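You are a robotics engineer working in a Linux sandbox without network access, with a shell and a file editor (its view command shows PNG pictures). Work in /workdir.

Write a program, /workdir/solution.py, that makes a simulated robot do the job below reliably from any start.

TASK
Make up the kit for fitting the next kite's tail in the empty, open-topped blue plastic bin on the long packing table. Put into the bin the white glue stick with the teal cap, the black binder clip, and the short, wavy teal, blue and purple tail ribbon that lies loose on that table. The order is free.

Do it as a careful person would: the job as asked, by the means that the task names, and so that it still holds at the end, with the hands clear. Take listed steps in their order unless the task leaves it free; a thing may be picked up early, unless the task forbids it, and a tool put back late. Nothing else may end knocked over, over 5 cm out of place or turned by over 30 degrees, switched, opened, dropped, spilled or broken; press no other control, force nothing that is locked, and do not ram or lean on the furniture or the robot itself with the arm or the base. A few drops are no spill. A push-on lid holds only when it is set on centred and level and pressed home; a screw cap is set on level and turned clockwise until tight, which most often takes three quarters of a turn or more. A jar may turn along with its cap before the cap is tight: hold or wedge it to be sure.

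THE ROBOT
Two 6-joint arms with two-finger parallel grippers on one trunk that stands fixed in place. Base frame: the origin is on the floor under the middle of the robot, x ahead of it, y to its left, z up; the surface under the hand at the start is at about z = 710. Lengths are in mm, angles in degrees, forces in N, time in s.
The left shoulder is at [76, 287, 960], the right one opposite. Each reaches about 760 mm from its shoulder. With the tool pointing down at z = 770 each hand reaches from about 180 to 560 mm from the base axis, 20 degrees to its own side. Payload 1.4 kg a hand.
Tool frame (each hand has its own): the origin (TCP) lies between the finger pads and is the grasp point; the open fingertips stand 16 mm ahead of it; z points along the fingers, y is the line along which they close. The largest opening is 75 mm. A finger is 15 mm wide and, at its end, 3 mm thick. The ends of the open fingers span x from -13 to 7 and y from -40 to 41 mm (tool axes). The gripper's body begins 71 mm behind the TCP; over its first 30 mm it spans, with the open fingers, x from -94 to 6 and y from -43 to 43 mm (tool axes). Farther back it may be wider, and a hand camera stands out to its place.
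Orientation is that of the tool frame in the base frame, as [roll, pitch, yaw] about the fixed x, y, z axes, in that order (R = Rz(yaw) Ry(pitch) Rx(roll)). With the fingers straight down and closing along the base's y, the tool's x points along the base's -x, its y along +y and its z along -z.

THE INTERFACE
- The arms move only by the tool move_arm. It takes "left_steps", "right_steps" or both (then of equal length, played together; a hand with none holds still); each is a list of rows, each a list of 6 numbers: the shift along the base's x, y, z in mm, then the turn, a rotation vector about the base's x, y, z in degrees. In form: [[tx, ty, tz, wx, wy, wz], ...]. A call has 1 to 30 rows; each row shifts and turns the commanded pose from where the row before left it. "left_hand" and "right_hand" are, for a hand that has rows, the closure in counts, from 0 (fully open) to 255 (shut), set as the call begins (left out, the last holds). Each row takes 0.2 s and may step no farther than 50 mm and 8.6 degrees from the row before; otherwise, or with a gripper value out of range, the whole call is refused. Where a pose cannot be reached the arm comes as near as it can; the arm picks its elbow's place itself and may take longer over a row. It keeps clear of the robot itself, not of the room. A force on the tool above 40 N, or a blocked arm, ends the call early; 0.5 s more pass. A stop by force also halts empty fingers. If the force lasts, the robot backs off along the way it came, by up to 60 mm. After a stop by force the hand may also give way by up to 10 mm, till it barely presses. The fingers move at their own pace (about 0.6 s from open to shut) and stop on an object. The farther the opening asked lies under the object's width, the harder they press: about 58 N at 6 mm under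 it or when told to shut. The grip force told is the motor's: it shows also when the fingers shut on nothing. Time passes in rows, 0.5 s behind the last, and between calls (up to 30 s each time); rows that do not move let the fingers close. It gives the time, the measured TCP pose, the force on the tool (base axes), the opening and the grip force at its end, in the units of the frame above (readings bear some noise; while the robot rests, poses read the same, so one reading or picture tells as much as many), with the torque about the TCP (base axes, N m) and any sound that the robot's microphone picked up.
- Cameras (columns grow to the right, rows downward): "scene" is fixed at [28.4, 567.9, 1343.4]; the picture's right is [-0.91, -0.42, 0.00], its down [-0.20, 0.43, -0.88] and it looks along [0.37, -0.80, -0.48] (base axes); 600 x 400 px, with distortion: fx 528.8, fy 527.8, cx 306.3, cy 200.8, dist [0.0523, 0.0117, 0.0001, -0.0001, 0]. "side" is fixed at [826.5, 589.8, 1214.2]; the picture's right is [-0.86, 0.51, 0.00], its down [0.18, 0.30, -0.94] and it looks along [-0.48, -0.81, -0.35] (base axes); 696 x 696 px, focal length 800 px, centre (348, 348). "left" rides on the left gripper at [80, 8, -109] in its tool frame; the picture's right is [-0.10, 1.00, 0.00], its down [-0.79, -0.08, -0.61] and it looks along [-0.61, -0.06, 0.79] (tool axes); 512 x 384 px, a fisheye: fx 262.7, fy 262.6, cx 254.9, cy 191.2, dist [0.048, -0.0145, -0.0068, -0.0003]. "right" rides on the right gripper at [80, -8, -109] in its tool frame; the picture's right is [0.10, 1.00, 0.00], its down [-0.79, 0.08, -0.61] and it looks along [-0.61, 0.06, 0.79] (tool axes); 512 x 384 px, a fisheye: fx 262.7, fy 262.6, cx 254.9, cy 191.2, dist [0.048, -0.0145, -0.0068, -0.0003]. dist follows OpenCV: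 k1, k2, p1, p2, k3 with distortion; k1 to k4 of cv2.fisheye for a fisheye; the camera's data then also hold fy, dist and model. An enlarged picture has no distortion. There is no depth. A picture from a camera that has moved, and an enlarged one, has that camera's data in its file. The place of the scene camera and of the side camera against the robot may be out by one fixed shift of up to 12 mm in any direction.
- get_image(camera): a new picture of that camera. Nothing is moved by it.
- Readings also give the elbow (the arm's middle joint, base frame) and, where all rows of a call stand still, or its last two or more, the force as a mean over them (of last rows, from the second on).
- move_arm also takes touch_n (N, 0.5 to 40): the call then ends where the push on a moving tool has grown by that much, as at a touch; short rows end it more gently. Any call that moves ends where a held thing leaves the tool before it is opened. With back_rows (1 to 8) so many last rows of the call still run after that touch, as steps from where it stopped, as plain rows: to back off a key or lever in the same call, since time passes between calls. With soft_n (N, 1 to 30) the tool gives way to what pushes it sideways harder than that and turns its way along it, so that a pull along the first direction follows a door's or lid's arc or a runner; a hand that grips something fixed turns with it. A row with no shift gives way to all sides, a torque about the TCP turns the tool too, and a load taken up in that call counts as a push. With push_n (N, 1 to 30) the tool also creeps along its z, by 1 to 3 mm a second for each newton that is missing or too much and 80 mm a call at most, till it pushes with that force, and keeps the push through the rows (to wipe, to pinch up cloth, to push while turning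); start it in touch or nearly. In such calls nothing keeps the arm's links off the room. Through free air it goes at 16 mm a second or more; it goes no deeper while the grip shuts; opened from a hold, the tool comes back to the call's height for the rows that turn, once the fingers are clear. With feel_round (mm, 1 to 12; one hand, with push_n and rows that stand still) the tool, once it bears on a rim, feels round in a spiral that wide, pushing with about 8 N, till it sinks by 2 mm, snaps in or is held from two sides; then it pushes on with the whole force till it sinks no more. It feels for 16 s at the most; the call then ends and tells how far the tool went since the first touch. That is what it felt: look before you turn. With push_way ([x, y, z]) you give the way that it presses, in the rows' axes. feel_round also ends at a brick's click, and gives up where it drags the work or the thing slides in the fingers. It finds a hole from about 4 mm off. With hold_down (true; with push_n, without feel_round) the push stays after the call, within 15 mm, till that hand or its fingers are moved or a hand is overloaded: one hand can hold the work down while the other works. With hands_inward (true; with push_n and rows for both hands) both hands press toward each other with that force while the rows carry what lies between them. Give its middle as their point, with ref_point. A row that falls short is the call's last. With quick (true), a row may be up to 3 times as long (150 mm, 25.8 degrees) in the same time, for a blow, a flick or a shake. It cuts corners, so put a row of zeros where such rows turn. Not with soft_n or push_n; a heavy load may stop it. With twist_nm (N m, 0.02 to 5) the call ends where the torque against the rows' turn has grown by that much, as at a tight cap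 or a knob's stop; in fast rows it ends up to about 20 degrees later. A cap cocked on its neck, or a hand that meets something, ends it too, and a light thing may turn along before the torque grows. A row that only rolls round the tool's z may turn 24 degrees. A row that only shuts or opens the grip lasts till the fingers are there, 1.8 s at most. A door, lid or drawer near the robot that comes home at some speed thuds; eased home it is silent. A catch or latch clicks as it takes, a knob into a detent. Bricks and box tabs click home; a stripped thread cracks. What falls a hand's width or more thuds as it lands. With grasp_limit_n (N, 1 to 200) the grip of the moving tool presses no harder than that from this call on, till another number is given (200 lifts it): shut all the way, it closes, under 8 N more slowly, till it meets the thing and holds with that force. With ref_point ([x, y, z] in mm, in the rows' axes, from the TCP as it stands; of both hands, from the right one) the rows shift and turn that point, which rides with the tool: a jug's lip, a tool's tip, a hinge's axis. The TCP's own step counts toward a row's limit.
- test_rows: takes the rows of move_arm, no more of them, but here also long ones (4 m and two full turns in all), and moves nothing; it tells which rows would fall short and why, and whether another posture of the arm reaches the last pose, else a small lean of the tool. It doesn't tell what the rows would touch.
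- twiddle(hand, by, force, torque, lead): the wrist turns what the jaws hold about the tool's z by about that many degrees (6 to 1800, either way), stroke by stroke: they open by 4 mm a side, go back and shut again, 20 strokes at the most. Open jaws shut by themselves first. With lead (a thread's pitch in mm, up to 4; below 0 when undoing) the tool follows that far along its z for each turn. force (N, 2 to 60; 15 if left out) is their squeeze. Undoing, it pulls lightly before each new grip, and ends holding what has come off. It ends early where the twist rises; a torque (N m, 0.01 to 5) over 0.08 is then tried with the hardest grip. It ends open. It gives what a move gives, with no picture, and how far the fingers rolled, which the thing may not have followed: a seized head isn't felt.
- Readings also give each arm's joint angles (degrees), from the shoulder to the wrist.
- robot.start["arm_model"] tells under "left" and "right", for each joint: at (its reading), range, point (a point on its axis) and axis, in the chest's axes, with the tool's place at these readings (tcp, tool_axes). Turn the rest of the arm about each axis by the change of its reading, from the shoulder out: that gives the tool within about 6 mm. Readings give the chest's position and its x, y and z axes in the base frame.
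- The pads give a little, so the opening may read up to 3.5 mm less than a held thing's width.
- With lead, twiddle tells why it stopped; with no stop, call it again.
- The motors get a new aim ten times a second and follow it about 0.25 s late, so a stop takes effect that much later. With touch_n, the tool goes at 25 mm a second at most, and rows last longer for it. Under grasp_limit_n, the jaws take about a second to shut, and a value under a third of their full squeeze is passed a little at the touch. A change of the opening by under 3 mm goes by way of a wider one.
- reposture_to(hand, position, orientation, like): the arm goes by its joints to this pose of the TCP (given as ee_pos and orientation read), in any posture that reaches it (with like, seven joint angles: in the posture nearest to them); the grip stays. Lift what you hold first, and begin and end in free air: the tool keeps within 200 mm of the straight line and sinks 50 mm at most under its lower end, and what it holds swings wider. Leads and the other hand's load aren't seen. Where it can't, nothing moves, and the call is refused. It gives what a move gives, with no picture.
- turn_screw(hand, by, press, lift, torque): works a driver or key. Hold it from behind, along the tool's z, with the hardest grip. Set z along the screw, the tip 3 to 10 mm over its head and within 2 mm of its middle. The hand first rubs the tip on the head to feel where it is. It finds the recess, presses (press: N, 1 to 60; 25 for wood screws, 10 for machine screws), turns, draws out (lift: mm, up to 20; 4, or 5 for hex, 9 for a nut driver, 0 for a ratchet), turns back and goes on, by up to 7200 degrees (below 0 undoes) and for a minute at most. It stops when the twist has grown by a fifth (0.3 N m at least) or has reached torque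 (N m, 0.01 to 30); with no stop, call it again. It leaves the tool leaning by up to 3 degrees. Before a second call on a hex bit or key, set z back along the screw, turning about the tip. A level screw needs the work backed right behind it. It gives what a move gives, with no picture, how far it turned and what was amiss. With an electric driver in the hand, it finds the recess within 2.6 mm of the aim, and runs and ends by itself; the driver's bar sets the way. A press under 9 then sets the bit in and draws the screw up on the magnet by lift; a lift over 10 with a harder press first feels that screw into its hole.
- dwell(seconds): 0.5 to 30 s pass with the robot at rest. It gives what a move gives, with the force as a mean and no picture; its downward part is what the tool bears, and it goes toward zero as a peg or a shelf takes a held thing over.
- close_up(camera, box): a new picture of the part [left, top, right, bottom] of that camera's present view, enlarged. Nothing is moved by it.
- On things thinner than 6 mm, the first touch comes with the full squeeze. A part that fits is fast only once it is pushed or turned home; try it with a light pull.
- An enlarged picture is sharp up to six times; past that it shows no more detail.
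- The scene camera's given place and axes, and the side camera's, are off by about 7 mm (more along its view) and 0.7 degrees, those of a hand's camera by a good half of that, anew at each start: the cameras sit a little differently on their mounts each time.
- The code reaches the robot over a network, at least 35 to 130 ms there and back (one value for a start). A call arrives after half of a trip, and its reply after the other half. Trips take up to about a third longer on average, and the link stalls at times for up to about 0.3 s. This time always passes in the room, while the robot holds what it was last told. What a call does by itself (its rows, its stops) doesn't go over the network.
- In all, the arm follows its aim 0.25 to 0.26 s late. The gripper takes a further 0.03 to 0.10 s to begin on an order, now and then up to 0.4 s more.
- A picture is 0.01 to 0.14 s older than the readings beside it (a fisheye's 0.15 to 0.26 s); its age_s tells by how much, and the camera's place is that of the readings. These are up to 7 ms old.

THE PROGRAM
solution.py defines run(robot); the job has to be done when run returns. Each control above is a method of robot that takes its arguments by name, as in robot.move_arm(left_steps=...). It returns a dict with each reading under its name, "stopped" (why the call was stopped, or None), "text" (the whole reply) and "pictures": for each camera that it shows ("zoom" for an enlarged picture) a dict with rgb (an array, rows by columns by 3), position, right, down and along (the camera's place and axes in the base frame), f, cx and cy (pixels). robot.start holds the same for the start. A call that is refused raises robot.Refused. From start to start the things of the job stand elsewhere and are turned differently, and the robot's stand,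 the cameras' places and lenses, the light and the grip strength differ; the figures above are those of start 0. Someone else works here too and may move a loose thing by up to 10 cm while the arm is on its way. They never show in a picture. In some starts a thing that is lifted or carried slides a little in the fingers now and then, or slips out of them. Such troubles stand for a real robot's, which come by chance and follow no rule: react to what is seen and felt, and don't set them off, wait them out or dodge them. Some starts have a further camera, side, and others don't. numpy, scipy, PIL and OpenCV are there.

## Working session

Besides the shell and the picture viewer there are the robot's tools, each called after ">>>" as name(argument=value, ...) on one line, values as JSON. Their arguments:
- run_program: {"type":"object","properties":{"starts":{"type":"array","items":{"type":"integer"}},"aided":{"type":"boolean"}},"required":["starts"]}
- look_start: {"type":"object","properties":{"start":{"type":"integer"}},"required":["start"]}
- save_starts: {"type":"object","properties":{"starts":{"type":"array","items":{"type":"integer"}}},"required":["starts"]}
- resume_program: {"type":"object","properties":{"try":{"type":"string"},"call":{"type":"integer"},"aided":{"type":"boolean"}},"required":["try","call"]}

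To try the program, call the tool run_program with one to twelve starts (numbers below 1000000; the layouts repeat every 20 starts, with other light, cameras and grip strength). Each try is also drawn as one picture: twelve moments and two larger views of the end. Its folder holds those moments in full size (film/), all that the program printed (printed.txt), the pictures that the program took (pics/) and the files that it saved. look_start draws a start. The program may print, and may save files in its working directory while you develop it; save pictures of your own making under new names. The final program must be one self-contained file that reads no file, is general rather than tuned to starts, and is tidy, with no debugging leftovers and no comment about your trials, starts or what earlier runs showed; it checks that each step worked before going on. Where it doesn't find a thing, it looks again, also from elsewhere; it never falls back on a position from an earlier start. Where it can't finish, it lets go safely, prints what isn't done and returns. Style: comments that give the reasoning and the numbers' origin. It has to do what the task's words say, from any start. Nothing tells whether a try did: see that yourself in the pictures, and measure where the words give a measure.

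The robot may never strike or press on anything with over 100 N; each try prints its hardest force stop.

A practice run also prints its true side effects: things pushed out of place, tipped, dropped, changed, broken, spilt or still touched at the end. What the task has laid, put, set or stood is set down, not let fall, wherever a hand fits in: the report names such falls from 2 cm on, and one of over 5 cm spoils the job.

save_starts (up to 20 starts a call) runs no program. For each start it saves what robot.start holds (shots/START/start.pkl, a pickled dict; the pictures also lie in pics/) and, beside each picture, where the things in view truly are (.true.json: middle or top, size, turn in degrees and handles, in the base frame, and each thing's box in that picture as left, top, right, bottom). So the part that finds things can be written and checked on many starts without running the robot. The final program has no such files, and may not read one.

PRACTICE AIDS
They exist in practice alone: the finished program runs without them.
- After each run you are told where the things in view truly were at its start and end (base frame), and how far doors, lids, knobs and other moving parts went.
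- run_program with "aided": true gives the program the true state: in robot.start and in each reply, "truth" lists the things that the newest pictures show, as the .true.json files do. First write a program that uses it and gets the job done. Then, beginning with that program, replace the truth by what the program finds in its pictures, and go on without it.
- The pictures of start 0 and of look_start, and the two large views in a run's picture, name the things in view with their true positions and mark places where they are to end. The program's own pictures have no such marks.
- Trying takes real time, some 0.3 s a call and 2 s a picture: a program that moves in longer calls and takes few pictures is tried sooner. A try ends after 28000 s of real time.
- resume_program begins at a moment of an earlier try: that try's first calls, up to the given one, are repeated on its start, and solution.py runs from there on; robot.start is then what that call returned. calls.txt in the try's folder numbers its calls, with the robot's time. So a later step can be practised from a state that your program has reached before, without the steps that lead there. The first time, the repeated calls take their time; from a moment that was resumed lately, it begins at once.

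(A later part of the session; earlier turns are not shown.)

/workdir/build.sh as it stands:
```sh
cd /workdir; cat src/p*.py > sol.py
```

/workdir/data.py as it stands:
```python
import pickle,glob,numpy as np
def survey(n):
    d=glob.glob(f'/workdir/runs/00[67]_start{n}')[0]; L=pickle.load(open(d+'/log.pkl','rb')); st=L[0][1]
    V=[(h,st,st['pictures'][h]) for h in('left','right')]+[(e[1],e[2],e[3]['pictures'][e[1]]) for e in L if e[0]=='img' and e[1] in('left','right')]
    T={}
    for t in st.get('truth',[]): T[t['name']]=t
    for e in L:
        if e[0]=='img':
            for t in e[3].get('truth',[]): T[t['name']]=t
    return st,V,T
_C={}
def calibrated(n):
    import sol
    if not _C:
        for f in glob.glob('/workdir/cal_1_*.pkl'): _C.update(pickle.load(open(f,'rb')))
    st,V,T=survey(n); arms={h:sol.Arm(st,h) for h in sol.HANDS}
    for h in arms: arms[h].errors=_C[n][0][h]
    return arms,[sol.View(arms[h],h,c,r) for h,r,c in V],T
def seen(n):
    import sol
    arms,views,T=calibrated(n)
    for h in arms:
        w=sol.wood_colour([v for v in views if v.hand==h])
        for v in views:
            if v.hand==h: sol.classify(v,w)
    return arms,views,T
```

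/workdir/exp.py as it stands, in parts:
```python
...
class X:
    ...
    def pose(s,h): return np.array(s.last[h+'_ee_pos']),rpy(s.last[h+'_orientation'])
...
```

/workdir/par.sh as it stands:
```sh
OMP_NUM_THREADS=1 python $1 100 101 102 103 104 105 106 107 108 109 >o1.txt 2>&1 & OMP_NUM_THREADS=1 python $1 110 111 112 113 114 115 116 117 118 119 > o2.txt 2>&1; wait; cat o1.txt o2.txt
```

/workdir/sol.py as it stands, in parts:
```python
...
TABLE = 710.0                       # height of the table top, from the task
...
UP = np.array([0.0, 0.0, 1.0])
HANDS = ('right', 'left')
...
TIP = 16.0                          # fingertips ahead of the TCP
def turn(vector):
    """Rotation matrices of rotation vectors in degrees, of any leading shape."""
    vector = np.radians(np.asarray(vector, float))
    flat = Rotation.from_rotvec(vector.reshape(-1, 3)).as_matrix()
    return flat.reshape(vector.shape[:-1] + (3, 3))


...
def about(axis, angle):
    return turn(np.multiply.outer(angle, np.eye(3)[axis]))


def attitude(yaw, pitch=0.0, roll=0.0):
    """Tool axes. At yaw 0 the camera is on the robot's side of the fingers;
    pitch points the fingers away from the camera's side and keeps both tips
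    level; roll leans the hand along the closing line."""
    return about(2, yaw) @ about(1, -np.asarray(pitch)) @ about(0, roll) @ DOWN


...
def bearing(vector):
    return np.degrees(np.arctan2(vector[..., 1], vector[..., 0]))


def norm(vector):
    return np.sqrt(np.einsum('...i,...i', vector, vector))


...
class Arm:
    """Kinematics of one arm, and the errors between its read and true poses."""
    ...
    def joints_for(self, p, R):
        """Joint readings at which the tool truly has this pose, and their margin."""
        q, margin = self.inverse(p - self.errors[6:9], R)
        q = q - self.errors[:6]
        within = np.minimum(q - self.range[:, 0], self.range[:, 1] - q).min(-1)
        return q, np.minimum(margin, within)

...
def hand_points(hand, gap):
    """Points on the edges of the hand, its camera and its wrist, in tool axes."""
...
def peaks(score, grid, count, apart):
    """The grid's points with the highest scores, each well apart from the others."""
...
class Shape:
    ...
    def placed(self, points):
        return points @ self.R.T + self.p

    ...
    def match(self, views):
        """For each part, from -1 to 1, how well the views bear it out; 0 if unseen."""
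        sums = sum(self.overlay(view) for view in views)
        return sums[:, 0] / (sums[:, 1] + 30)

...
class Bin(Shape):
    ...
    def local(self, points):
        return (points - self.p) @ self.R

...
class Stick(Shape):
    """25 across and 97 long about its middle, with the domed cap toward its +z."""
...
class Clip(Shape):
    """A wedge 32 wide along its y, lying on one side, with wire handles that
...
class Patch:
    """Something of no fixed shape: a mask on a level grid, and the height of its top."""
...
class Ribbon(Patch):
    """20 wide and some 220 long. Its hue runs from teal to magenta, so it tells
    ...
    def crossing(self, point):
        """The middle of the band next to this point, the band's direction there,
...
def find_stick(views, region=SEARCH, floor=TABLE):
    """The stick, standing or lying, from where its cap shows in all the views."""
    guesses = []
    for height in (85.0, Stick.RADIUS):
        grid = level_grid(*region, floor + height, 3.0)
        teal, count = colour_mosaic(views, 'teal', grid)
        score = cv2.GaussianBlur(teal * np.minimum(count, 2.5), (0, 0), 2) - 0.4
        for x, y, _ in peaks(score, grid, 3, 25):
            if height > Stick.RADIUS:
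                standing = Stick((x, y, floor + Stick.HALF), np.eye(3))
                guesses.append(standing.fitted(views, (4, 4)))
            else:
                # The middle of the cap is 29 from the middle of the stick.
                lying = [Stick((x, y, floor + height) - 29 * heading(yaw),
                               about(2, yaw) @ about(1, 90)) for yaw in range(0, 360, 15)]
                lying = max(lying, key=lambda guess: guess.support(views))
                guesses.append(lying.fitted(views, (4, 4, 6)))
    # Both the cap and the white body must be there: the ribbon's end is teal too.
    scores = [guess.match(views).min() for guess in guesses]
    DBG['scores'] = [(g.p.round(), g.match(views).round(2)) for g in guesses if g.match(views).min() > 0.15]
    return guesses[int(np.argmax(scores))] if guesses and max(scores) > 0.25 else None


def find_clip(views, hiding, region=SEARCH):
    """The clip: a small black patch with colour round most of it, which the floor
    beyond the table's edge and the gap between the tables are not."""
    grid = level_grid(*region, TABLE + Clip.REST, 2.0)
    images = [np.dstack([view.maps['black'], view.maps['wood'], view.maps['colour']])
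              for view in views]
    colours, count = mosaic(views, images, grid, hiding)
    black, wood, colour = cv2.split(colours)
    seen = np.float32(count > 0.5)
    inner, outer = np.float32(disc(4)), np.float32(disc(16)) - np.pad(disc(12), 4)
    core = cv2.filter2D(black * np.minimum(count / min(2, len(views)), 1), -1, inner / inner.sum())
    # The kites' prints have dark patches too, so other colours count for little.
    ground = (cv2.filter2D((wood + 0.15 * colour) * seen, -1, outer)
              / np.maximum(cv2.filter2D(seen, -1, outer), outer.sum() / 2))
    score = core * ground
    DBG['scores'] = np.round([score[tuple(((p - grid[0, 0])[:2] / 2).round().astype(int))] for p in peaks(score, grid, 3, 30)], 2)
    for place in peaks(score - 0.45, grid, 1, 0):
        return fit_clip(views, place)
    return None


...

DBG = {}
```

```bash
cd /workdir; python - <<'E'
s=open('src/p4_see.py').read()
a=s.index("    scores = [guess.match(views).min()"); b=s.index("def find_clip")
s=s[:a]+'''    scores = [(guess.match(views) - (0.4, 0.55)).min() for guess in guesses]
    return guesses[int(np.argmax(scores))] if guesses and max(scores) > 0 else None


'''+s[b:]
s=s.replace("score - 0.45, grid","score - 0.6, grid")
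s=s.replace("    DBG['scores'] = np.round([score[tuple(((p - grid[0, 0])[:2] / 2).round().astype(int))] for p in peaks(score, grid, 3, 30)], 2)\n","").replace("\nDBG = {}\n","\n")
open('src/p4_see.py','w').write(s)
E
cat > src/p5_plan.py <<'E'

# ------------------------------------------------------------------ planning

SAFE = TABLE + Bin.HEIGHT + 25   # nothing on the table, nor the robot's beam, is this high
AMPLE = 20.0                     # more clearance than this is no better
TIGHT = 5.0                      # less than this is within the errors of sight and motion
HANGS = 60.0                     # how far the held ribbon may hang below the fingertips
RANDOM = np.random.default_rng(0)


class Beam:
    """The beam that the arms stand on, as their own cameras show it."""

    @staticmethod
    def distance(points):
        return norm(np.maximum(np.abs(points - (50, 0, 810)) - (125, 470, 38), 0))


def to_world(points, p, R):
    return points @ np.swapaxes(R, -1, -2) + p[..., None, :]


def clearance(obstacles, points, p, R):
    """The least distance from the obstacles of these tool points, for each pose."""
    world = to_world(points, p, R)
    # The fingers may come down to the table; the rest of the hand may not.
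    least = (world[..., points[:, 2] < -45, 2] - TABLE).min(-1)
    for obstacle in obstacles:
        least = np.minimum(least, obstacle.distance(world).min(-1))
    return least


def lowest(points, R):
    """The height of the lowest of these tool points over the TCP."""
    return (R[..., 2, :] @ points.T).min(-1)


def ease(margin):
    """Worth, in mm of clearance, of having degrees to spare in the joints."""
    return 0.5 * np.minimum(margin, 8) - 10 * np.maximum(1 - margin, 0)


class Path:
    """Tool poses from a place among the things up to free air, and their least clearance."""

    def __init__(self, arm, obstacles, points, p, R, straight=0.0, top=SAFE):
        """Climb 12 mm at a time, swerving and leaning to keep clear and within
        reach; but straight up for the first stretch, between the open fingers."""
        self.poses = [(p, R)]
        self.clear = float(clearance(obstacles, points, p, R))
        foot, last = p[2], np.zeros(6)
        while p[2] + lowest(points, R) < top and len(self.poses) < 30:
            steps = np.vstack([np.zeros(6), last, RANDOM.uniform(-1, 1, (120, 6))])
            steps *= RANDOM.uniform(0.3, 1, (len(steps), 1)) if len(self.poses) % 2 else 1
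            if p[2] - foot < straight:
                steps = steps[:1]
            places = p + steps[:, :3] * (7, 7, 0) + 12 * UP
            axes = turn(steps[:, 3:] * 3.5) @ R
            margin = arm.joints_for(places, axes)[1]
            clear = clearance(obstacles, points, places, axes)
            # A look one step further up steers round what overhangs the hand.
            ahead = clearance(obstacles, points, places + 12 * UP, axes)
            worth = (np.minimum(clear, AMPLE) + 0.5 * np.minimum(ahead, AMPLE) + ease(margin)
                     - 0.5 * norm(steps))
            best = worth.argmax()
            p, R, last = places[best], axes[best], steps[best]
            self.poses.append((p, R))
            self.clear = min(self.clear, clear[best] if margin[best] > 0 else -1)


class Grip:
    """A way to take a thing: the hand, its pose, its opening, and the way up from there."""

    def __init__(self, hand, p, R, gap, worth):
        self.hand, self.p, self.R, self.gap, self.worth = hand, p, R, gap, worth
        self.path = None


def grip_choices(thing):
    """The point between the pads that is to meet the thing, and rows of
    (x, y, yaw, opening, dislike) that say where and how."""
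    if isinstance(thing, Ribbon):
        # The fingertips go down on either side of the band, best where it arches.
        rows = []
        for hue in (195, 205, 213, 220, 228, 240, 260, 290):
            cells = thing.cells[np.abs(thing.hues - hue) < 4 + 0.1 * max(hue - 225, 0)]
            if len(cells) > 5:
                point, way, plain = thing.crossing(np.median(cells, axis=0))
                dislike = 2.5 * np.log1p(abs(hue - Ribbon.MIDDLE_HUE) / 6) + 10 * max(0.6 - plain, 0)
                rows += [(*point[:2], way + flip + skew, 44, dislike + 0.15 * abs(skew))
                         for flip in (0, 180) for skew in (-15, 0, 15)]
        return (0, 0, TIP), rows
    if isinstance(thing, Clip):
        # Its two ends are the only parallel faces that it has.
        return (-1, 0, 11), [(*thing.p[:2], bearing(thing.R[:, 0]) + flip, gap, 0.15 * (56 - gap))
                             for flip in (0, 180) for gap in (56, 46)]
    if thing.upright:
        return (-2, 0, 4), [(*thing.p[:2], yaw, 62, 0) for yaw in range(-180, 180, 10)]
    axis = thing.R[:, 2]
    return (-3, 0, 6), [(*(thing.p + along * axis)[:2], bearing(axis) + flip, gap,
                         0.1 * abs(along) + 0.15 * (50 - gap))
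                        for flip in (0, 180) for along in (-20, 0, 20) for gap in (50, 38)]


def grips(arm, hand, thing, obstacles):
    """This hand's best grips of the thing: one for each pitch and side, best first."""
    contact, rows = grip_choices(thing)
    standing = isinstance(thing, Stick) and thing.upright
    found = []
    for pitch in (10, 20, 28, 35, 42) if standing else (-25, -12, 0, 12, 24, 35):
        options = []
        for x, y, yaw, gap, dislike in rows:
            R, points = attitude(yaw, pitch), hand_points(hand, gap)
            p = np.array([x, y, 0]) - R @ contact
            if standing:
                # By the cap, 20 under its top: deep enough to slide a little.
                p[2] += thing.p[2] + Stick.HALF - 20
            else:
                p[2] = TABLE + (0 if isinstance(thing, Ribbon) else 2) - lowest(points[points[:, 2] > 0], R)
                dislike += 0.08 * abs(pitch - 6)
            margin = arm.joints_for(p, R)[1]
            if margin > 1:
                clear = clearance(obstacles, points, p + np.outer((0, 20, 40), UP), R).min()
                options.append(Grip(hand, p, R, gap, min(clear, AMPLE) + ease(margin) - dislike))
        options.sort(key=lambda grip: -grip.worth)
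        found += options[:1]
        if not standing:
            found += [grip for grip in options if (grip.R[:, 1] @ options[0].R[:, 1]) < 0][:1]
    return sorted(found, key=lambda grip: -grip.worth)


class Load:
    """What a hand holds: its kind, its place and axes in the tool's axes, and
    the opening that lets it go."""

    def __init__(self, thing, p, R):
        self.kind = type(thing)
        if self.kind is Ribbon:
            self.p, self.R, self.points = np.array([0, 0, TIP]), np.eye(3), np.zeros((0, 3))
            self.standing, self.rest, self.release = False, 0.0, 24.0
        else:
            self.p, self.R = (thing.p - p) @ R, R.T @ thing.R
            self.points = (thing.placed(thing.POINTS) - p) @ R
            self.standing = self.kind is Stick and thing.upright
            self.rest = (Clip.REST if self.kind is Clip else
                         Stick.HALF if self.standing else Stick.RADIUS)
            self.release = 44.0 if self.kind is Clip else 42.0 if self.standing else 36.0


def plan_release(arm, hand, load, bin_, obstacles, contents):
    """The way out of the bin from the best pose for letting go, and its worth.
    contents are the places of what already lies there."""
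    fingers = hand_points(hand, load.release)
    points = np.vstack([fingers, load.points])
    floor = TABLE + Bin.FLOOR
    upright = Rotation.align_vectors([UP], [load.R[:, 2]])[0].as_matrix()

    def judge(x, points):
        """Poses, and their worth, of rows (x, y in the bin, yaw, pitch, roll, height)."""
        R = about(2, x[:, 2]) @ upright if load.standing else attitude(*x[:, 2:5].T)
        middle = bin_.placed(x[:, :3] * (1, 1, 0))
        p = middle - R @ load.p
        p[:, 2] = floor - lowest(points, R) + (0 if load.standing else x[:, 5])
        margin = arm.joints_for(p, R)[1]
        fall = (p + R @ load.p)[:, 2] - floor - load.rest
        worth = ease(margin) - 0.3 * fall - np.maximum(fall - 13, 0)
        for place, radius in contents:
            near = np.maximum(radius - norm(middle[:, :2] - place[:2]), 0)
            worth -= (0.5 if load.standing else 0.05) * near
        if load.kind is not Stick:
            # The end nearer the robot is the only one where the stick can be stood.
            worth += 0.03 * np.minimum(middle[:, 0] - bin_.p[0], 40)
        if load.kind is Ribbon:
            # Its ends reach 110 from the grip and must not lie over the low wall.
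            worth -= 0.4 * np.maximum(x[:, 0] - 25, 0) + 0.03 * np.abs(x[:, 1])
        fit = margin > 0
        clear = clearance(obstacles, points, p[fit], R[fit])
        worth[fit] += np.minimum(clear, AMPLE)
        return p, R, np.where(fit, worth, -np.inf)

    low, high = np.array([-95, -55, -180, -30, -42, 0]), np.array([95, 55, 180, 55, 42, 25])
    x = RANDOM.uniform(low, high, (3000 if load.standing else 40000, 6))
    x[:, 5] *= RANDOM.uniform(0, 1, len(x))
    # Only the edges' points decide whether a pose is clear, so the first sifting
    # keeps many, and each of these is then improved by ever smaller changes.
    x = x[np.argsort(-judge(x, points[::2])[2])[:150]]
    worth = judge(x, points)[2]
    for keep, spread in ((40, 0.08), (24, 0.06), (12, 0.04), (12, 0.03), (8, 0.02), (8, 0.01)):
        x = x[np.argsort(-worth)[:keep]]
        tries = RANDOM.normal(0, spread, (keep, 30, 6)) * np.minimum(high - low, 120)
        tries[:, 0] = 0
        tries = np.clip(x[:, None] + tries, low - (0, 0, 90, 0, 0, 0), high + (0, 0, 90, 0, 0, 0))
        worths = judge(tries.reshape(-1, 6), points)[2].reshape(keep, -1)
        x, worth = tries[np.arange(keep), worths.argmax(1)], worths.max(1)

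    best, most = None, -np.inf
    top = SAFE + (HANGS if load.kind is Ribbon else 0)
    for p, R, worth in sorted(zip(*judge(x, points)), key=lambda pose: -pose[2]):
        if worth > most:
            path = Path(arm, obstacles, points, p, R, 30 if load.standing else 0, top)
            worth -= min(clearance(obstacles, points, p, R), AMPLE) - min(path.clear, AMPLE)
            if path.clear > TIGHT and worth > most:
                best, most = path, worth
    return best, most


def plan_move(arms, thing, bin_, obstacles, in_bin, contents):
    """The grip from which the thing can best be both taken and set down, or None."""
    best, most = None, -np.inf
    for hand, arm in arms.items():
        for grip in grips(arm, hand, thing, obstacles)[:1 if isinstance(thing, Ribbon) else 4]:
            load = Load(thing, grip.p, grip.R)
            # No release is worth more than ample clearance with joints to spare.
            if grip.worth + AMPLE + 3 < most:
                break
            grip.path = Path(arm, obstacles, np.vstack([hand_points(hand, grip.gap), load.points]),
                             grip.p, grip.R, 36)
            if grip.path.clear < TIGHT:
                continue
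            release, worth = plan_release(arm, hand, load, bin_, in_bin, contents)
            worth += grip.worth + 0.5 * (min(grip.path.clear, AMPLE) - AMPLE)
            if release and worth > most:
                best, most = grip, worth
                grip.release = release
    return best

E
sh build.sh; cat >> data.py <<'E'
def world(n):
    import sol
    D={}
    for f in glob.glob('/workdir/det_1*.pkl'): D.update(pickle.load(open(f,'rb')))
    d=D[n]; b,s,c=sol.Bin(*d[0]),sol.Stick(*d[1]),sol.Clip(*d[2]); m,g,h=d[3]; h[m]=d[5]
    if not _C:
        for f in glob.glob('/workdir/cal_1_*.pkl'): _C.update(pickle.load(open(f,'rb')))
    st,V,T=survey(n); arms={k:sol.Arm(st,k) for k in sol.HANDS}
    for k in arms: arms[k].errors=_C[n][0][k]
    return arms,b,s,c,sol.Ribbon(m,g,h),sol.Patch(*d[4])
def ypr(R):
    from scipy.spatial.transform import Rotation
    y,p,r=Rotation.from_matrix(R@np.diag([-1.,1,-1])).as_euler('ZYX',degrees=True); return np.array([y,-p,r]).round().astype(int)
E
cat > t13.py <<'E'
from data import *
from sol import *
import time,sys
np.set_printoptions(precision=0,suppress=True,linewidth=220)
for n in map(int,sys.argv[1:]):
    arms,b,s,c,r,k=world(n); contents=[]; line=f'{n} bin {b.p[:2]}'
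    for t,obs in ((c,[s,r]),(r,[s]),(s,[])):
        t0=time.time(); g=plan_move(arms,t,b,[b,Beam,k]+obs,[b,Beam]+obs[:1],contents)
        if g is None: line+=f'\n   {t.NAME} NONE'; continue
        p,R=g.release.poses[0]; L=Load(t,g.p,g.R); m=p+R@L.p; contents.append((m,60))
        line+=f'\n   {t.NAME[:6]} {g.hand[0]} {ypr(g.R)} clr {g.path.clear:.0f} w {g.worth:.0f} | at {b.local(m)[:2]} {ypr(R)} clr {g.release.clear:.0f} fall {m[2]-713-L.rest:.0f} top {ypr(g.release.poses[-1][1])} {time.time()-t0:.0f}s'
    print(line,flush=True)
E
sh par.sh t13.py
```

```text
100 bin [602.  -3.]
   binder r [-60  12   0] clr 30 w 24 | at [ -7. -42.] [ 95   0 -22] clr 15 fall 9 top [ 93   7 -25] 9s
   ribbon l [67  0  0] clr 21 w 21 | at [-13.  19.] [-91  14  17] clr 11 fall 13 top [-93  18  23] 3s
   glue s r [-50  20   0] clr 41 w 24 | at [-63.  -5.] [ 4 20  0] clr 17 fall 0 top [10 28  1] 8s
101 bin [ 610. -103.]
   binder r [56 35  0] clr 7 w 9 | at [79. 19.] [-11  45  15] clr 16 fall 6 top [-9 50 15] 3s
   ribbon r [46 35  0] clr 23 w 22 | at [  8. -43.] [ 80   1 -17] clr 16 fall 11 top [ 82   5 -25] 5s
   glue s r [-50  20   0] clr 35 w 24 | at [-49.   1.] [-2 20  0] clr 20 fall 0 top [-3 25  2] 3s
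102 bin [540. -10.]
   binder r [  7 -25   0] clr 7 w 8 | at [ 28. -40.] [ 94   1 -17] clr 17 fall 8 top [ 97   5 -20] 4s
   ribbon r [68  0  0] clr 21 w 21 | at [-69.  13.] [0 2 6] clr 20 fall 13 top [-1 11 10] 4s
   glue s r [-50  10   0] clr 40 w 24 | at [-32. -32.] [94 10  0] clr 20 fall 0 top [96 20 -6] 2s
103 bin [600.  36.]
   binder l [ 4 35  0] clr 23 w 22 | at [83.  1.] [ 4 51  0] clr 16 fall 10 top [ 6 60  0] 9s
   ribbon l [-130    0    0] clr 26 w 24 | at [-17.  36.] [-90   5  14] clr 14 fall 8 top [-90  14  21] 6s
   glue s l [-130   20    0] clr 81 w 24 | at [-60.  -3.] [ 3 20  0] clr 20 fall 0 top [-1 26 -6] 7s
104 bin [665. -22.]
   binder clip NONE
   ribbon NONE
   glue stick NONE
105 bin [597.  40.]
   binder l [47  0  0] clr 20 w 24 | at [-13.  41.] [-86   1  17] clr 17 fall 9 top [-85   7  18] 7s
   ribbon l [-131    0    0] clr 32 w 24 | at [-60.  -1.] [ 6 13 -3] clr 14 fall 13 top [ 13  22 -12] 4s
   glue s l [-120   35    0] clr 62 w 24 | at [  1. -18.] [-64  35   0] clr 20 fall 0 top [-58  42   3] 10s
106 bin [550. -28.]
   binder l [-95   0   0] clr 33 w 24 | at [ 7. 39.] [-89   2  21] clr 17 fall 13 top [-87   6  25] 10s
   ribbon r [63  0  0] clr 18 w 20 | at [-69.  12.] [0 1 6] clr 20 fall 12 top [-1  9 12] 5s
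   glue s r [50 20  0] clr 21 w 24 | at [-18. -20.] [89 20  0] clr 20 fall 0 top [91 23 -8] 3s
107 bin [611. -60.]
   binder r [61 24  0] clr 13 w 14 | at [  9. -39.] [ 94   3 -20] clr 17 fall 12 top [ 95   8 -26] 3s
   ribbon r [82  0  0] clr 20 w 20 | at [-13. -36.] [ 95   4 -15] clr 16 fall 11 top [ 95   4 -23] 6s
   glue s r [-50  20   0] clr 48 w 24 | at [-59.   3.] [ 5 20  0] clr 20 fall 0 top [ 5 26  4] 4s
108 bin [603. -45.]
   binder r [45 24  0] clr 21 w 23 | at [10.  1.] [ 1 30 -1] clr 20 fall 1 top [ 0 32  1] 3s
   ribbon r [61 12  0] clr 20 w 21 | at [2. 6.] [-1 28 -2] clr 20 fall 3 top [ 3 36  0] 5s
   glue s r [-50  20   0] clr 35 w 24 | at [71.  0.] [-1 20  0] clr 20 fall 0 top [ 6 25 -1] 4s
109 bin [605.  50.]
   binder l [-160    0    0] clr 39 w 24 | at [-20.  37.] [-87   5  13] clr 14 fall 6 top [-86  10  15] 15s
   ribbon l [ 79 -12   0] clr 28 w 19 | at [-7. 34.] [-89   6  16] clr 13 fall 9 top [-84   8  24] 6s
   glue s l [-120   35    0] clr 57 w 24 | at [-31. -25.] [-79  35   0] clr 22 fall 0 top [-78  36   9] 9s
110 bin [511.  25.]
   binder l [-108    0    0] clr 19 w 22 | at [-81.   6.] [-97  -8   5] clr 20 fall 3 top [-97  -5   7] 3s
   ribbon l [80  0  0] clr 16 w 16 | at [17.  7.] [81 -2 -5] clr 21 fall 2 top [ 81 -10  -8] 4s
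   glue s r [-50  10   0] clr 50 w 24 | at [77. -0.] [77 10  0] clr 21 fall 0 top [78 17 -3] 2s
111 bin [550. -59.]
   binder l [-107    0    0] clr 8 w 10 | at [-14.  39.] [-94   4  18] clr 15 fall 9 top [-100    8   21] 3s
   ribbon r [48  0  0] clr 28 w 22 | at [-73.  -1.] [-4 -1 -1] clr 20 fall 9 top [-3  7  8] 5s
   glue s r [-50  10   0] clr 46 w 24 | at [-14. -27.] [87 10  0] clr 25 fall 0 top [ 93  16 -10] 2s
112 bin [599.  -9.]
   binder clip NONE
   ribbon r [66 12  0] clr 20 w 21 | at [-11. -48.] [ 98  -5 -20] clr 12 fall 6 top [ 95  12 -27] 3s
   glue s r [60 28  0] clr 38 w 24 | at [-45.   1.] [ 2 28  0] clr 20 fall 0 top [ 2 34  2] 4s
113 bin [651. -25.]
   binder clip NONE
   ribbon NONE
   glue s r [-50  35   0] clr 89 w 24 | at [-42.   1.] [12 35  0] clr 20 fall 0 top [ 8 38  5] 5s
114 bin [568. -25.]
   binder l [-169   12    0] clr 16 w 18 | at [-8. 17.] [-93  16  13] clr 12 fall 12 top [-96  20  16] 11s
   ribbon r [63  0  0] clr 17 w 18 | at [ 12. -44.] [ 92  -1 -17] clr 16 fall 10 top [ 96   1 -24] 5s
   glue s r [-50  10   0] clr 45 w 24 | at [-66.  -4.] [ 1 10  0] clr 20 fall 0 top [ 4 18  3] 2s
115 bin [651. -67.]
   binder clip NONE
   ribbon NONE
   glue s r [-60  28   0] clr 72 w 24 | at [-44.  -1.] [ 3 28  0] clr 21 fall 0 top [ 0 34  2] 4s
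116 bin [539. -27.]
   binder r [83 12  0] clr 30 w 24 | at [4. 1.] [ 7 17 -1] clr 20 fall 1 top [ 7 22  0] 4s
   ribbon r [107   0   0] clr 18 w 17 | at [24. -1.] [ 5 16 -1] clr 22 fall 2 top [ 5 22  2] 5s
   glue s r [50 35  0] clr 32 w 24 | at [-60.  -4.] [14 35  0] clr 21 fall 0 top [16 40  3] 5s
117 bin [661. -57.]
   binder r [-82  12   0] clr 26 w 24 | at [ 11. -33.] [106   2 -30] clr 7 fall 10 top [106   8 -39] 11s
   ribbon NONE
   glue s r [-50  35   0] clr 69 w 24 | at [-33.   8.] [14 35  0] clr 21 fall 0 top [16 41  1] 5s
118 bin [609. -28.]
   binder clip NONE
   ribbon r [45 12  0] clr 25 w 24 | at [ -2. -39.] [ 94   1 -21] clr 14 fall 11 top [ 96   7 -25] 5s
   glue s r [50 28  0] clr 25 w 24 | at [-49.   1.] [ 0 28  0] clr 22 fall 0 top [ 0 32  4] 5s
119 bin [601.  32.]
   binder l [ 7 35  0] clr 21 w 22 | at [81. -3.] [-4 50  1] clr 16 fall 9 top [-3 58  5] 9s
   ribbon l [-133    0    0] clr 28 w 24 | at [12. 38.] [-89   6  21] clr 13 fall 12 top [-91   5  33] 5s
   glue s r [60 35  0] clr 32 w 24 | at [-35.  -3.] [-3 35  0] clr 20 fall 0 top [-3 39  3] 5s
```

```bash
cd /workdir; cat > t14.py <<'E'
from data import *
from sol import *
import sol,time,sys
np.set_printoptions(precision=0,suppress=True,linewidth=220)
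P0=sol.Path
class P(P0):
    def __init__(s,arm,obs,pts,p,R,*a):
        super().__init__(arm,obs,pts,p,R,*a)
        print('     path',b.local(p),ypr(R),'clr',np.array([clearance(obs,pts,*x) for x in s.poses]),'marg',np.array([arm.joints_for(*x)[1] for x in s.poses]))
sol.Path=P
for n in (104,115):
    arms,b,s,c,r,k=world(n); print(n)
    plan_release(arms['right'],'right',Load(r,0,0),b,[b,Beam],[])
for n in (112,118,115,113,102,111):
    arms,b,s,c,r,k=world(n); print(n,c.p,bearing(c.R[:,0]))
    for h in HANDS:
        for g in grips(arms[h],h,c,[b,Beam,k,s,r])[:3]:
            print('  ',h,ypr(g.R),g.gap,'%.0f'%g.worth,{type(o).__name__:round(float(clearance([o],hand_points(h,g.gap),g.p+np.outer((0,20,40),UP),g.R).min())) for o in (b,Beam,k,s,r)})
E
python t14.py
```

```text
104
     path [12. -3. 18.] [14 52  0] clr [  0.   0.   0.   0.   0.   0.   0.  12.  22.  23.  23.  31.  41.  51.  60.  71.  82.  92. 102.] marg [15. 16. 17. 17. 17. 17.  9.  9. 10.  8. 11.  9. 11.  8. 13. 10. 10. 11. 13.]
     path [10. -3. 18.] [18 49  0] clr [  0.   0.   0.   0.   0.   0.   1.  13.  21.  23.  28.  37.  46.  55.  60.  70.  81.  91. 102.] marg [ 9. 10. 10. 11. 11. 10. 10.  9. 10.  9. 11.  9. 11.  8.  9.  9.  9.  9.  8.]
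     path [10. -5. 18.] [15 49  0] clr [  0.   0.   0.   0.   0.   0.   2.  14.  23.  23.  26.  33.  43.  53.  63.  74.  80.  92. 103.] marg [ 9. 10. 10. 11. 11. 10. 11.  6. 17. 16. 14. 13. 10. 11. 11.  9. 15. 12.  8.]
     path [10.  1. 17.] [ 0 53  0] clr [ 0.  0.  0.  0.  0.  0.  3. 14. 22. 26. 27. 30. 35. 43. 52. 61. 70. 81. 91. 99.] marg [ 8.  9. 10. 11. 11. 11. 11.  9.  8.  8.  8.  8.  8. 10. 11. 11. 10.  8.  8. 10.]
     path [10. -3. 18.] [11 50  0] clr [  0.   0.   0.   0.   0.   0.   7.  21.  27.  27.  31.  38.  46.  55.  65.  73.  82.  92. 102.] marg [12. 12. 13. 13. 13. 14.  6.  6. 10.  9.  8.  8.  9.  8.  9.  9.  8.  8.  8.]
     path [13. -6. 18.] [32 50  3] clr [ 0.  0.  0.  0.  0.  0.  3. 11. 20. 21. 25. 32. 39. 49. 59. 67. 76. 87. 96.] marg [ 9. 10. 11. 11. 11. 10. 10.  9.  7.  9. 11.  9. 10.  9.  8. 10. 13.  9. 10.]
     path [ 12. -10.  18.] [17 49  0] clr [  0.   0.   0.   0.   0.   0.   1.  13.  20.  21.  30.  38.  48.  56.  64.  74.  84.  94. 104.] marg [11. 12. 12. 12. 12. 12.  6.  6. 11.  9.  8. 10.  8.  8.  8.  8.  8.  9. 10.]
     path [ 11. -11.  18.] [36 53  0] clr [  0.   0.   0.   0.   0.   0.   4.  15.  20.  21.  24.  31.  41.  50.  63.  72.  81.  91. 103.] marg [20. 21. 21. 22. 22. 12.  8. 10. 17. 16. 14. 12. 10.  9. 11. 10. 10.  9.  9.]
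115
     path [-14. -40.  28.] [ 97   0 -24] clr [ 11.  14.  16.  16.  17.  18.  19.  20.  22.  24.  26.  29.  35.  44.  56.  67.  79.  90. 102.] marg [ 7.  8.  9.  8.  9.  8.  9.  8.  9. 10. 11.  8. 12.  9.  8.  9. 10.  9. 12.]
112 [437. -90. 717.] -132.41752400548697
   right [48  0  0] 56 4 {'Bin': 0, 'type': 64, 'Patch': 25, 'Stick': 64, 'Ribbon': 24}
   right [48 12  0] 56 4 {'Bin': 0, 'type': 62, 'Patch': 21, 'Stick': 62, 'Ribbon': 31}
   right [48 35  0] 56 3 {'Bin': 1, 'type': 50, 'Patch': 6, 'Stick': 50, 'Ribbon': 39}
118 [352.   9. 717.] 69.21822431228111
   right [69  0  0] 56 4 {'Bin': 64, 'type': 64, 'Patch': 64, 'Stick': 0, 'Ribbon': 16}
   right [69 12  0] 56 4 {'Bin': 62, 'type': 62, 'Patch': 61, 'Stick': 0, 'Ribbon': 21}
   right [ 69 -12   0] 56 3 {'Bin': 51, 'type': 51, 'Patch': 51, 'Stick': 0, 'Ribbon': 10}
   left [ 69 -25   0] 46 6 {'Bin': 31, 'type': 31, 'Patch': 31, 'Stick': 7, 'Ribbon': 6}
   left [-111   24    0] 56 4 {'Bin': 58, 'type': 58, 'Patch': 58, 'Stick': 1, 'Ribbon': 22}
   left [69  0  0] 56 4 {'Bin': 64, 'type': 64, 'Patch': 64, 'Stick': 0, 'Ribbon': 16}
115 [ 498. -126.  717.] 177.80985084619036
   right [-2  0  0] 56 4 {'Bin': 0, 'type': 64, 'Patch': 31, 'Stick': 64, 'Ribbon': 11}
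   right [-2 12  0] 56 4 {'Bin': 0, 'type': 62, 'Patch': 33, 'Stick': 62, 'Ribbon': 11}
   right [-2 24  0] 56 3 {'Bin': 0, 'type': 58, 'Patch': 32, 'Stick': 48, 'Ribbon': 10}
113 [381. -50. 717.] 96.98454505471453
   right [97 24  0] 56 23 {'Bin': 58, 'type': 58, 'Patch': 34, 'Stick': 25, 'Ribbon': 41}
   right [-83   0   0] 56 21 {'Bin': 64, 'type': 64, 'Patch': 38, 'Stick': 25, 'Ribbon': 40}
   right [-83 -12   0] 56 17 {'Bin': 51, 'type': 51, 'Patch': 15, 'Stick': 45, 'Ribbon': 42}
   left [-83   0   0] 56 24 {'Bin': 64, 'type': 64, 'Patch': 38, 'Stick': 25, 'Ribbon': 40}
   left [-83  12   0] 56 19 {'Bin': 62, 'type': 62, 'Patch': 62, 'Stick': 15, 'Ribbon': 39}
   left [-83  24   0] 56 9 {'Bin': 58, 'type': 58, 'Patch': 58, 'Stick': 7, 'Ribbon': 38}
102 [243. -26. 717.] 7.037600520722591
   right [  7 -25   0] 56 8 {'Bin': 29, 'type': 31, 'Patch': 31, 'Stick': 7, 'Ribbon': 20}
   right [  7 -12   0] 56 5 {'Bin': 51, 'type': 2, 'Patch': 51, 'Stick': 8, 'Ribbon': 40}
   right [7 0 0] 56 4 {'Bin': 64, 'type': 0, 'Patch': 64, 'Stick': 8, 'Ribbon': 53}
   left [  7 -25   0] 56 8 {'Bin': 29, 'type': 31, 'Patch': 31, 'Stick': 7, 'Ribbon': 20}
   left [  7 -12   0] 56 5 {'Bin': 51, 'type': 2, 'Patch': 51, 'Stick': 8, 'Ribbon': 40}
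   left [7 0 0] 56 4 {'Bin': 64, 'type': 0, 'Patch': 64, 'Stick': 8, 'Ribbon': 53}
111 [375. -91. 717.] -107.27006238992196
   right [73  0  0] 56 4 {'Bin': 0, 'type': 64, 'Patch': 47, 'Stick': 44, 'Ribbon': 31}
   right [73 12  0] 56 4 {'Bin': 0, 'type': 62, 'Patch': 39, 'Stick': 51, 'Ribbon': 39}
   right [ 73 -12   0] 56 3 {'Bin': 0, 'type': 51, 'Patch': 51, 'Stick': 41, 'Ribbon': 23}
   left [-107    0    0] 46 10 {'Bin': 8, 'type': 64, 'Patch': 18, 'Stick': 64, 'Ribbon': 48}
   left [-107   12    0] 46 6 {'Bin': 4, 'type': 62, 'Patch': 26, 'Stick': 62, 'Ribbon': 46}
   left [-107   24    0] 56 3 {'Bin': 0, 'type': 58, 'Patch': 34, 'Stick': 58, 'Ribbon': 44}
```

```bash
cd /workdir; python - <<'E'
s=open('src/p5_plan.py').read()
s=s.replace('''def ease(margin):''','''def room(clear):
    """Worth of a clearance: the first millimetres count threefold."""
    return np.minimum(clear, AMPLE) - 2 * np.maximum(10 - clear, 0)


def ease(margin):''')
a=s.index("def grip_choices"); b=s.index("class Load")
s=s[:a]+'''def grip_choices(thing):
    """The point between the pads that is to meet the thing, the openings to come
    with, and rows of (x, y, yaw, dislike) that say where to close and along what."""
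    if isinstance(thing, Ribbon):
        # The fingertips go down on either side of the band, best where it arches.
        rows = []
        for hue in (195, 205, 213, 220, 228, 240, 260, 290):
            cells = thing.cells[np.abs(thing.hues - hue) < 4 + 0.1 * max(hue - 225, 0)]
            if len(cells) > 5:
                point, way, plain = thing.crossing(np.median(cells, axis=0))
                dislike = 2.5 * np.log1p(abs(hue - Ribbon.MIDDLE_HUE) / 6) + max(6 - 10 * plain, 0)
                rows += [(*point[:2], way + flip + skew, dislike + 0.15 * abs(skew))
                         for flip in (0, 180) for skew in (-15, 0, 15)]
        return (0, 0, TIP), (44,), rows
    if isinstance(thing, Clip):
        # Its ends are its only parallel faces; the jaws square it up from a small skew.
        return (-1, 0, 11), (56, 47), [
            (*thing.p[:2], bearing(thing.R[:, 0]) + flip + skew, 0.03 * skew ** 2)
            for flip in (0, 180) for skew in (-20, -14, -7, 0, 7, 14, 20)]
    if thing.upright:
        return (-2, 0, 4), (62, 48), [(*thing.p[:2], yaw, 0) for yaw in range(-180, 180, 10)]
    axis = thing.R[:, 2]
    return (-3, 0, 6), (50, 38), [
        (*(thing.p + along * axis)[:2], bearing(axis) + flip + skew, 0.1 * abs(along) + 0.02 * skew ** 2)
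        for flip in (0, 180) for along in (-25, 0, 25) for skew in (-20, -10, 0, 10, 20)]


def grips(arm, hand, thing, obstacles):
    """This hand's best grips of the thing: one for each pitch and side, best first."""
    contact, gaps, rows = grip_choices(thing)
    standing = isinstance(thing, Stick) and thing.upright
    # Beyond these pitches the camera, or the fingers' root, would meet the table.
    pitches = (0, 10, 20, 28, 35, 42, 50) if standing else (-28, -20, -10, 0, 10, 20, 30, 38, 45)
    rolls = (0,) if standing or isinstance(thing, Ribbon) else (-8, 0, 8)
    found = {}
    for gap, pitch, roll in product(gaps, pitches, rolls if rows else ()):
        x, y, yaw, dislike = np.array(rows).T
        R, points = attitude(yaw, pitch, roll), hand_points(hand, gap)
        p = np.stack([x, y, 0 * x], -1) - R @ contact
        dislike = dislike + 0.2 * (gaps[0] - gap) + 0.5 * abs(roll)
        if standing:
            # By the cap, 20 under its top: deep enough to slide a little.
            p[:, 2] += thing.p[2] + Stick.HALF - 20
        else:
            # The tips graze the table for the ribbon and just clear it otherwise.
            p[:, 2] = (TABLE + (0 if isinstance(thing, Ribbon) else 2)
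                       - lowest(points[points[:, 2] > 0], R))
            dislike += 0.08 * abs(pitch - 5)
        margin = arm.joints_for(p, R)[1]
        clear = np.min([clearance(obstacles, points, p + rise * UP, R) for rise in (0, 20, 40)], 0)
        worth = room(clear) + ease(margin) - dislike
        for k in np.nonzero((margin > 1) & (clear > TIGHT))[0]:
            kind = pitch, standing or np.cos(np.radians(yaw[k] - yaw[0])) > 0
            if kind not in found or worth[k] > found[kind].worth:
                found[kind] = Grip(hand, p[k], R[k], gap, worth[k], clear[k])
    return sorted(found.values(), key=lambda grip: -grip.worth)


'''+s[b:]
s=s.replace('''    def __init__(self, hand, p, R, gap, worth):
        self.hand, self.p, self.R, self.gap, self.worth = hand, p, R, gap, worth
''','''    def __init__(self, hand, p, R, gap, worth, clear):
        self.hand, self.p, self.R, self.gap = hand, p, R, gap
        self.worth, self.clear = worth, clear
''')
s=s.replace("self.standing, self.rest, self.release = False, 0.0, 24.0","# It hangs from the tips and lies on the floor before they reach it.\n            self.standing, self.rest, self.release = False, 8.0, 20.0")
s=s.replace("worth = ease(margin) - 0.3 * fall - np.maximum(fall - 13, 0)","worth = ease(margin) - 0.3 * fall - 0.7 * np.maximum(fall - 14, 0)")
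s=s.replace("worth[fit] += np.minimum(clear, AMPLE)","worth[fit] += room(clear)")
s=s.replace("55, 42, 25])","55, 42, 35])")
s=s.replace("worth -= min(clearance(obstacles, points, p, R), AMPLE) - min(path.clear, AMPLE)","worth += room(path.clear) - room(clearance(obstacles, points, p, R))")
s=s.replace("worth += grip.worth + 0.5 * (min(grip.path.clear, AMPLE) - AMPLE)","worth += grip.worth + room(grip.path.clear) - room(grip.clear)")
s=s.replace("                grip.release = release\n","                grip.release, grip.total = release, worth\n")
open('src/p5_plan.py','w').write(s)
E
sh build.sh; sed -i 's/w {g.worth:.0f}/g{g.gap} w {g.worth:.0f}\/{g.total:.0f}/; s/ top {ypr(g.release.poses\[-1\]\[1\])}//' t13.py; sh par.sh t13.py
```

```text
100 bin [602.  -3.]
   binder r [-60  10   0] clr 30 g56 w 24/40 | at [ -2. -43.] [ 95   0 -24] clr 15 fall 11 13s
   ribbon l [67  0  0] clr 21 g44 w 21/37 | at [-1. 28.] [-89   9  22] clr 16 fall 13 3s
   glue s r [-50  28   0] clr 28 g62 w 24/48 | at [-52.  -2.] [ 4 28  0] clr 20 fall 0 7s
101 bin [ 610. -103.]
   binder r [56 30 -8] clr 19 g47 w 15/32 | at [81.  5.] [-7 43  0] clr 14 fall 7 19s
   ribbon r [59  0  0] clr 23 g44 w 21/40 | at [-63.   5.] [-11   9   5] clr 19 fall 8 5s
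   glue s r [-50  28   0] clr 21 g62 w 24/48 | at [-2. -1.] [-12  28   0] clr 22 fall 0 6s
102 bin [540. -10.]
   binder r [ 14 -20  -8] clr 14 g56 w 13/30 | at [ -6. -42.] [ 95   0 -12] clr 17 fall 4 4s
   ribbon r [68  0  0] clr 21 g44 w 21/42 | at [-69.   0.] [4 2 2] clr 20 fall 3 3s
   glue s r [50 28  0] clr 23 g62 w 24/48 | at [-10.  19.] [89 28  0] clr 21 fall 0 5s
103 bin [600.  36.]
   binder l [ 4 30  0] clr 28 g56 w 22/40 | at [ 80. -19.] [  2  46 -13] clr 16 fall 10 9s
   ribbon l [-130    0    0] clr 26 g44 w 24/41 | at [15. 43.] [-87   0  24] clr 17 fall 8 2s
   glue s r [40 35  0] clr 34 g62 w 24/48 | at [-39.   0.] [ 3 35  0] clr 21 fall 0 5s
104 bin [665. -22.]
   binder r [-11 -20   0] clr 20 g47 w 19/21 | at [  7. -38.] [ 95   5 -36] clr 11 fall 22 17s
   ribbon NONE
   glue stick NONE
105 bin [597.  40.]
   binder l [47 10  0] clr 20 g56 w 24/41 | at [-9. 42.] [-86   1  17] clr 17 fall 8 11s
   ribbon l [-131    0    0] clr 32 g44 w 24/40 | at [-50.  -6.] [ 6 15 -5] clr 19 fall 15 3s
   glue s l [-130   28    0] clr 55 g62 w 24/33 | at [-5. -7.] [-44  28   0] clr 19 fall 0 11s
106 bin [550. -28.]
   binder r [85 30  0] clr 20 g56 w 22/42 | at [73. 17.] [ 4 37 13] clr 16 fall 4 7s
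   ribbon r [63  0  0] clr 18 g44 w 20/39 | at [-65.  13.] [0 2 8] clr 20 fall 5 3s
   glue s r [50 20  0] clr 21 g62 w 24/48 | at [-8. -6.] [70 20  0] clr 21 fall 0 4s
107 bin [611. -60.]
   binder r [68 20  0] clr 18 g47 w 18/35 | at [ -3. -38.] [ 95   3 -18] clr 16 fall 9 5s
   ribbon r [82  0  0] clr 20 g44 w 20/36 | at [ 4. 44.] [-85   0  20] clr 17 fall 10 2s
   glue s r [-50  20   0] clr 48 g62 w 24/48 | at [-45.   5.] [14 20  0] clr 21 fall 0 4s
108 bin [603. -45.]
   binder r [45 30  0] clr 24 g56 w 22/46 | at [14. -0.] [ 0 31  0] clr 21 fall 0 5s
   ribbon r [61 10  0] clr 20 g44 w 21/44 | at [ 3. -9.] [ 2 27  5] clr 20 fall -4 2s
   glue s r [-50  20   0] clr 35 g62 w 24/48 | at [78.  3.] [-13  20   0] clr 20 fall 0 4s
109 bin [605.  50.]
   binder l [-160  -10    0] clr 36 g56 w 23/40 | at [13. 43.] [-85  -1  23] clr 16 fall 11 10s
   ribbon l [ 79 -10   0] clr 26 g44 w 20/34 | at [ 3. 45.] [-84   0  21] clr 16 fall 5 2s
   glue s l [-130   20    0] clr 68 g62 w 24/48 | at [-57.   1.] [ 7 20  0] clr 21 fall 0 7s
110 bin [511.  25.]
   binder l [-108    0    0] clr 19 g56 w 23/45 | at [17.  4.] [82  0 -3] clr 20 fall 1 5s
   ribbon l [ 95 -20   0] clr 22 g44 w 17/42 | at [-70.  23.] [-101  -10   12] clr 20 fall -4 3s
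   glue s r [-50  10   0] clr 50 g62 w 24/48 | at [77.  2.] [82 10  0] clr 21 fall 0 2s
111 bin [550. -59.]
   binder l [-107    0    8] clr 17 g47 w 14/32 | at [ 9. 42.] [-93   1  26] clr 17 fall 13 11s
   ribbon r [48  0  0] clr 28 g44 w 22/43 | at [-70.   8.] [-6 -2  4] clr 20 fall 1 3s
   glue s r [-50  10   0] clr 46 g62 w 24/48 | at [-16. -30.] [87 10  0] clr 22 fall 0 2s
112 bin [599.  -9.]
   binder l [-146    0    8] clr 9 g56 w 1/17 | at [ 6. 40.] [-88   2  27] clr 15 fall 12 6s
   ribbon r [66  0  0] clr 20 g44 w 21/38 | at [ -3. -37.] [ 94   5 -20] clr 16 fall 7 3s
   glue s r [-50  20   0] clr 21 g62 w 24/48 | at [-60.  -3.] [ 3 20  0] clr 20 fall 0 6s
113 bin [651. -25.]
   binder r [90 20  0] clr 24 g56 w 21/34 | at [ -3. -44.] [103   1 -30] clr 13 fall 14 17s
   ribbon r [-82 -20   0] clr 24 g44 w 16/21 | at [-4. 44.] [-84  -5  26] clr 9 fall 8 5s
   glue stick NONE
114 bin [568. -25.]
   binder r [ 11 -10  -8] clr 21 g47 w 17/35 | at [-51.   8.] [ 3 10  6] clr 19 fall 14 9s
   ribbon r [63  0  0] clr 17 g44 w 18/36 | at [-14. -46.] [ 92  -1 -16] clr 16 fall 1 3s
   glue s r [60 28  0] clr 41 g62 w 24/47 | at [10.  7.] [57 28  0] clr 20 fall 0 13s
115 bin [651. -67.]
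   binder r [ 5 45  0] clr 15 g47 w 13/26 | at [72.  9.] [16 55  2] clr 12 fall 11 6s
   ribbon r [65  0  0] clr 20 g44 w 21/37 | at [ -1. -38.] [ 94   2 -26] clr 15 fall 10 5s
   glue s r [-60  28   0] clr 72 g62 w 24/48 | at [-47.   4.] [ 9 28  0] clr 21 fall 0 4s
116 bin [539. -27.]
   binder r [83 10  0] clr 30 g56 w 24/47 | at [-2.  4.] [ 6 21 -3] clr 20 fall 3 4s
   ribbon r [107 -10   0] clr 24 g44 w 19/42 | at [16.  1.] [ 6 15  0] clr 24 fall -6 2s
   glue s r [-60   0   0] clr 49 g62 w 24/48 | at [78.  3.] [10  0  0] clr 20 fall 0 1s
117 bin [661. -57.]
   binder r [-82  10   0] clr 26 g56 w 24/33 | at [  1. -32.] [101   3 -29] clr 10 fall 12 16s
   ribbon r [50 45  0] clr 23 g44 w 21/31 | at [  8. -41.] [ 96   1 -32] clr 15 fall 15 4s
   glue stick NONE
118 bin [609. -28.]
   binder r [76 30  8] clr 10 g47 w 4/21 | at [  8. -35.] [ 91   6 -23] clr 16 fall 11 6s
   ribbon r [45 10  0] clr 26 g44 w 24/37 | at [ 20. -44.] [ 89  -1 -29] clr 17 fall 13 2s
   glue s r [50 28  0] clr 25 g62 w 24/48 | at [-41.   6.] [ 5 28  0] clr 21 fall 0 6s
119 bin [601.  32.]
   binder l [ 7 38  0] clr 20 g56 w 21/42 | at [82. -3.] [ 4 49 -4] clr 17 fall 5 12s
   ribbon l [-133    0    0] clr 28 g44 w 24/40 | at [-10.  30.] [-91   8  15] clr 15 fall 4 3s
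   glue s l [-140   20    0] clr 41 g62 w 24/48 | at [-60.  -3.] [ 2 20  0] clr 20 fall 0 7s
```

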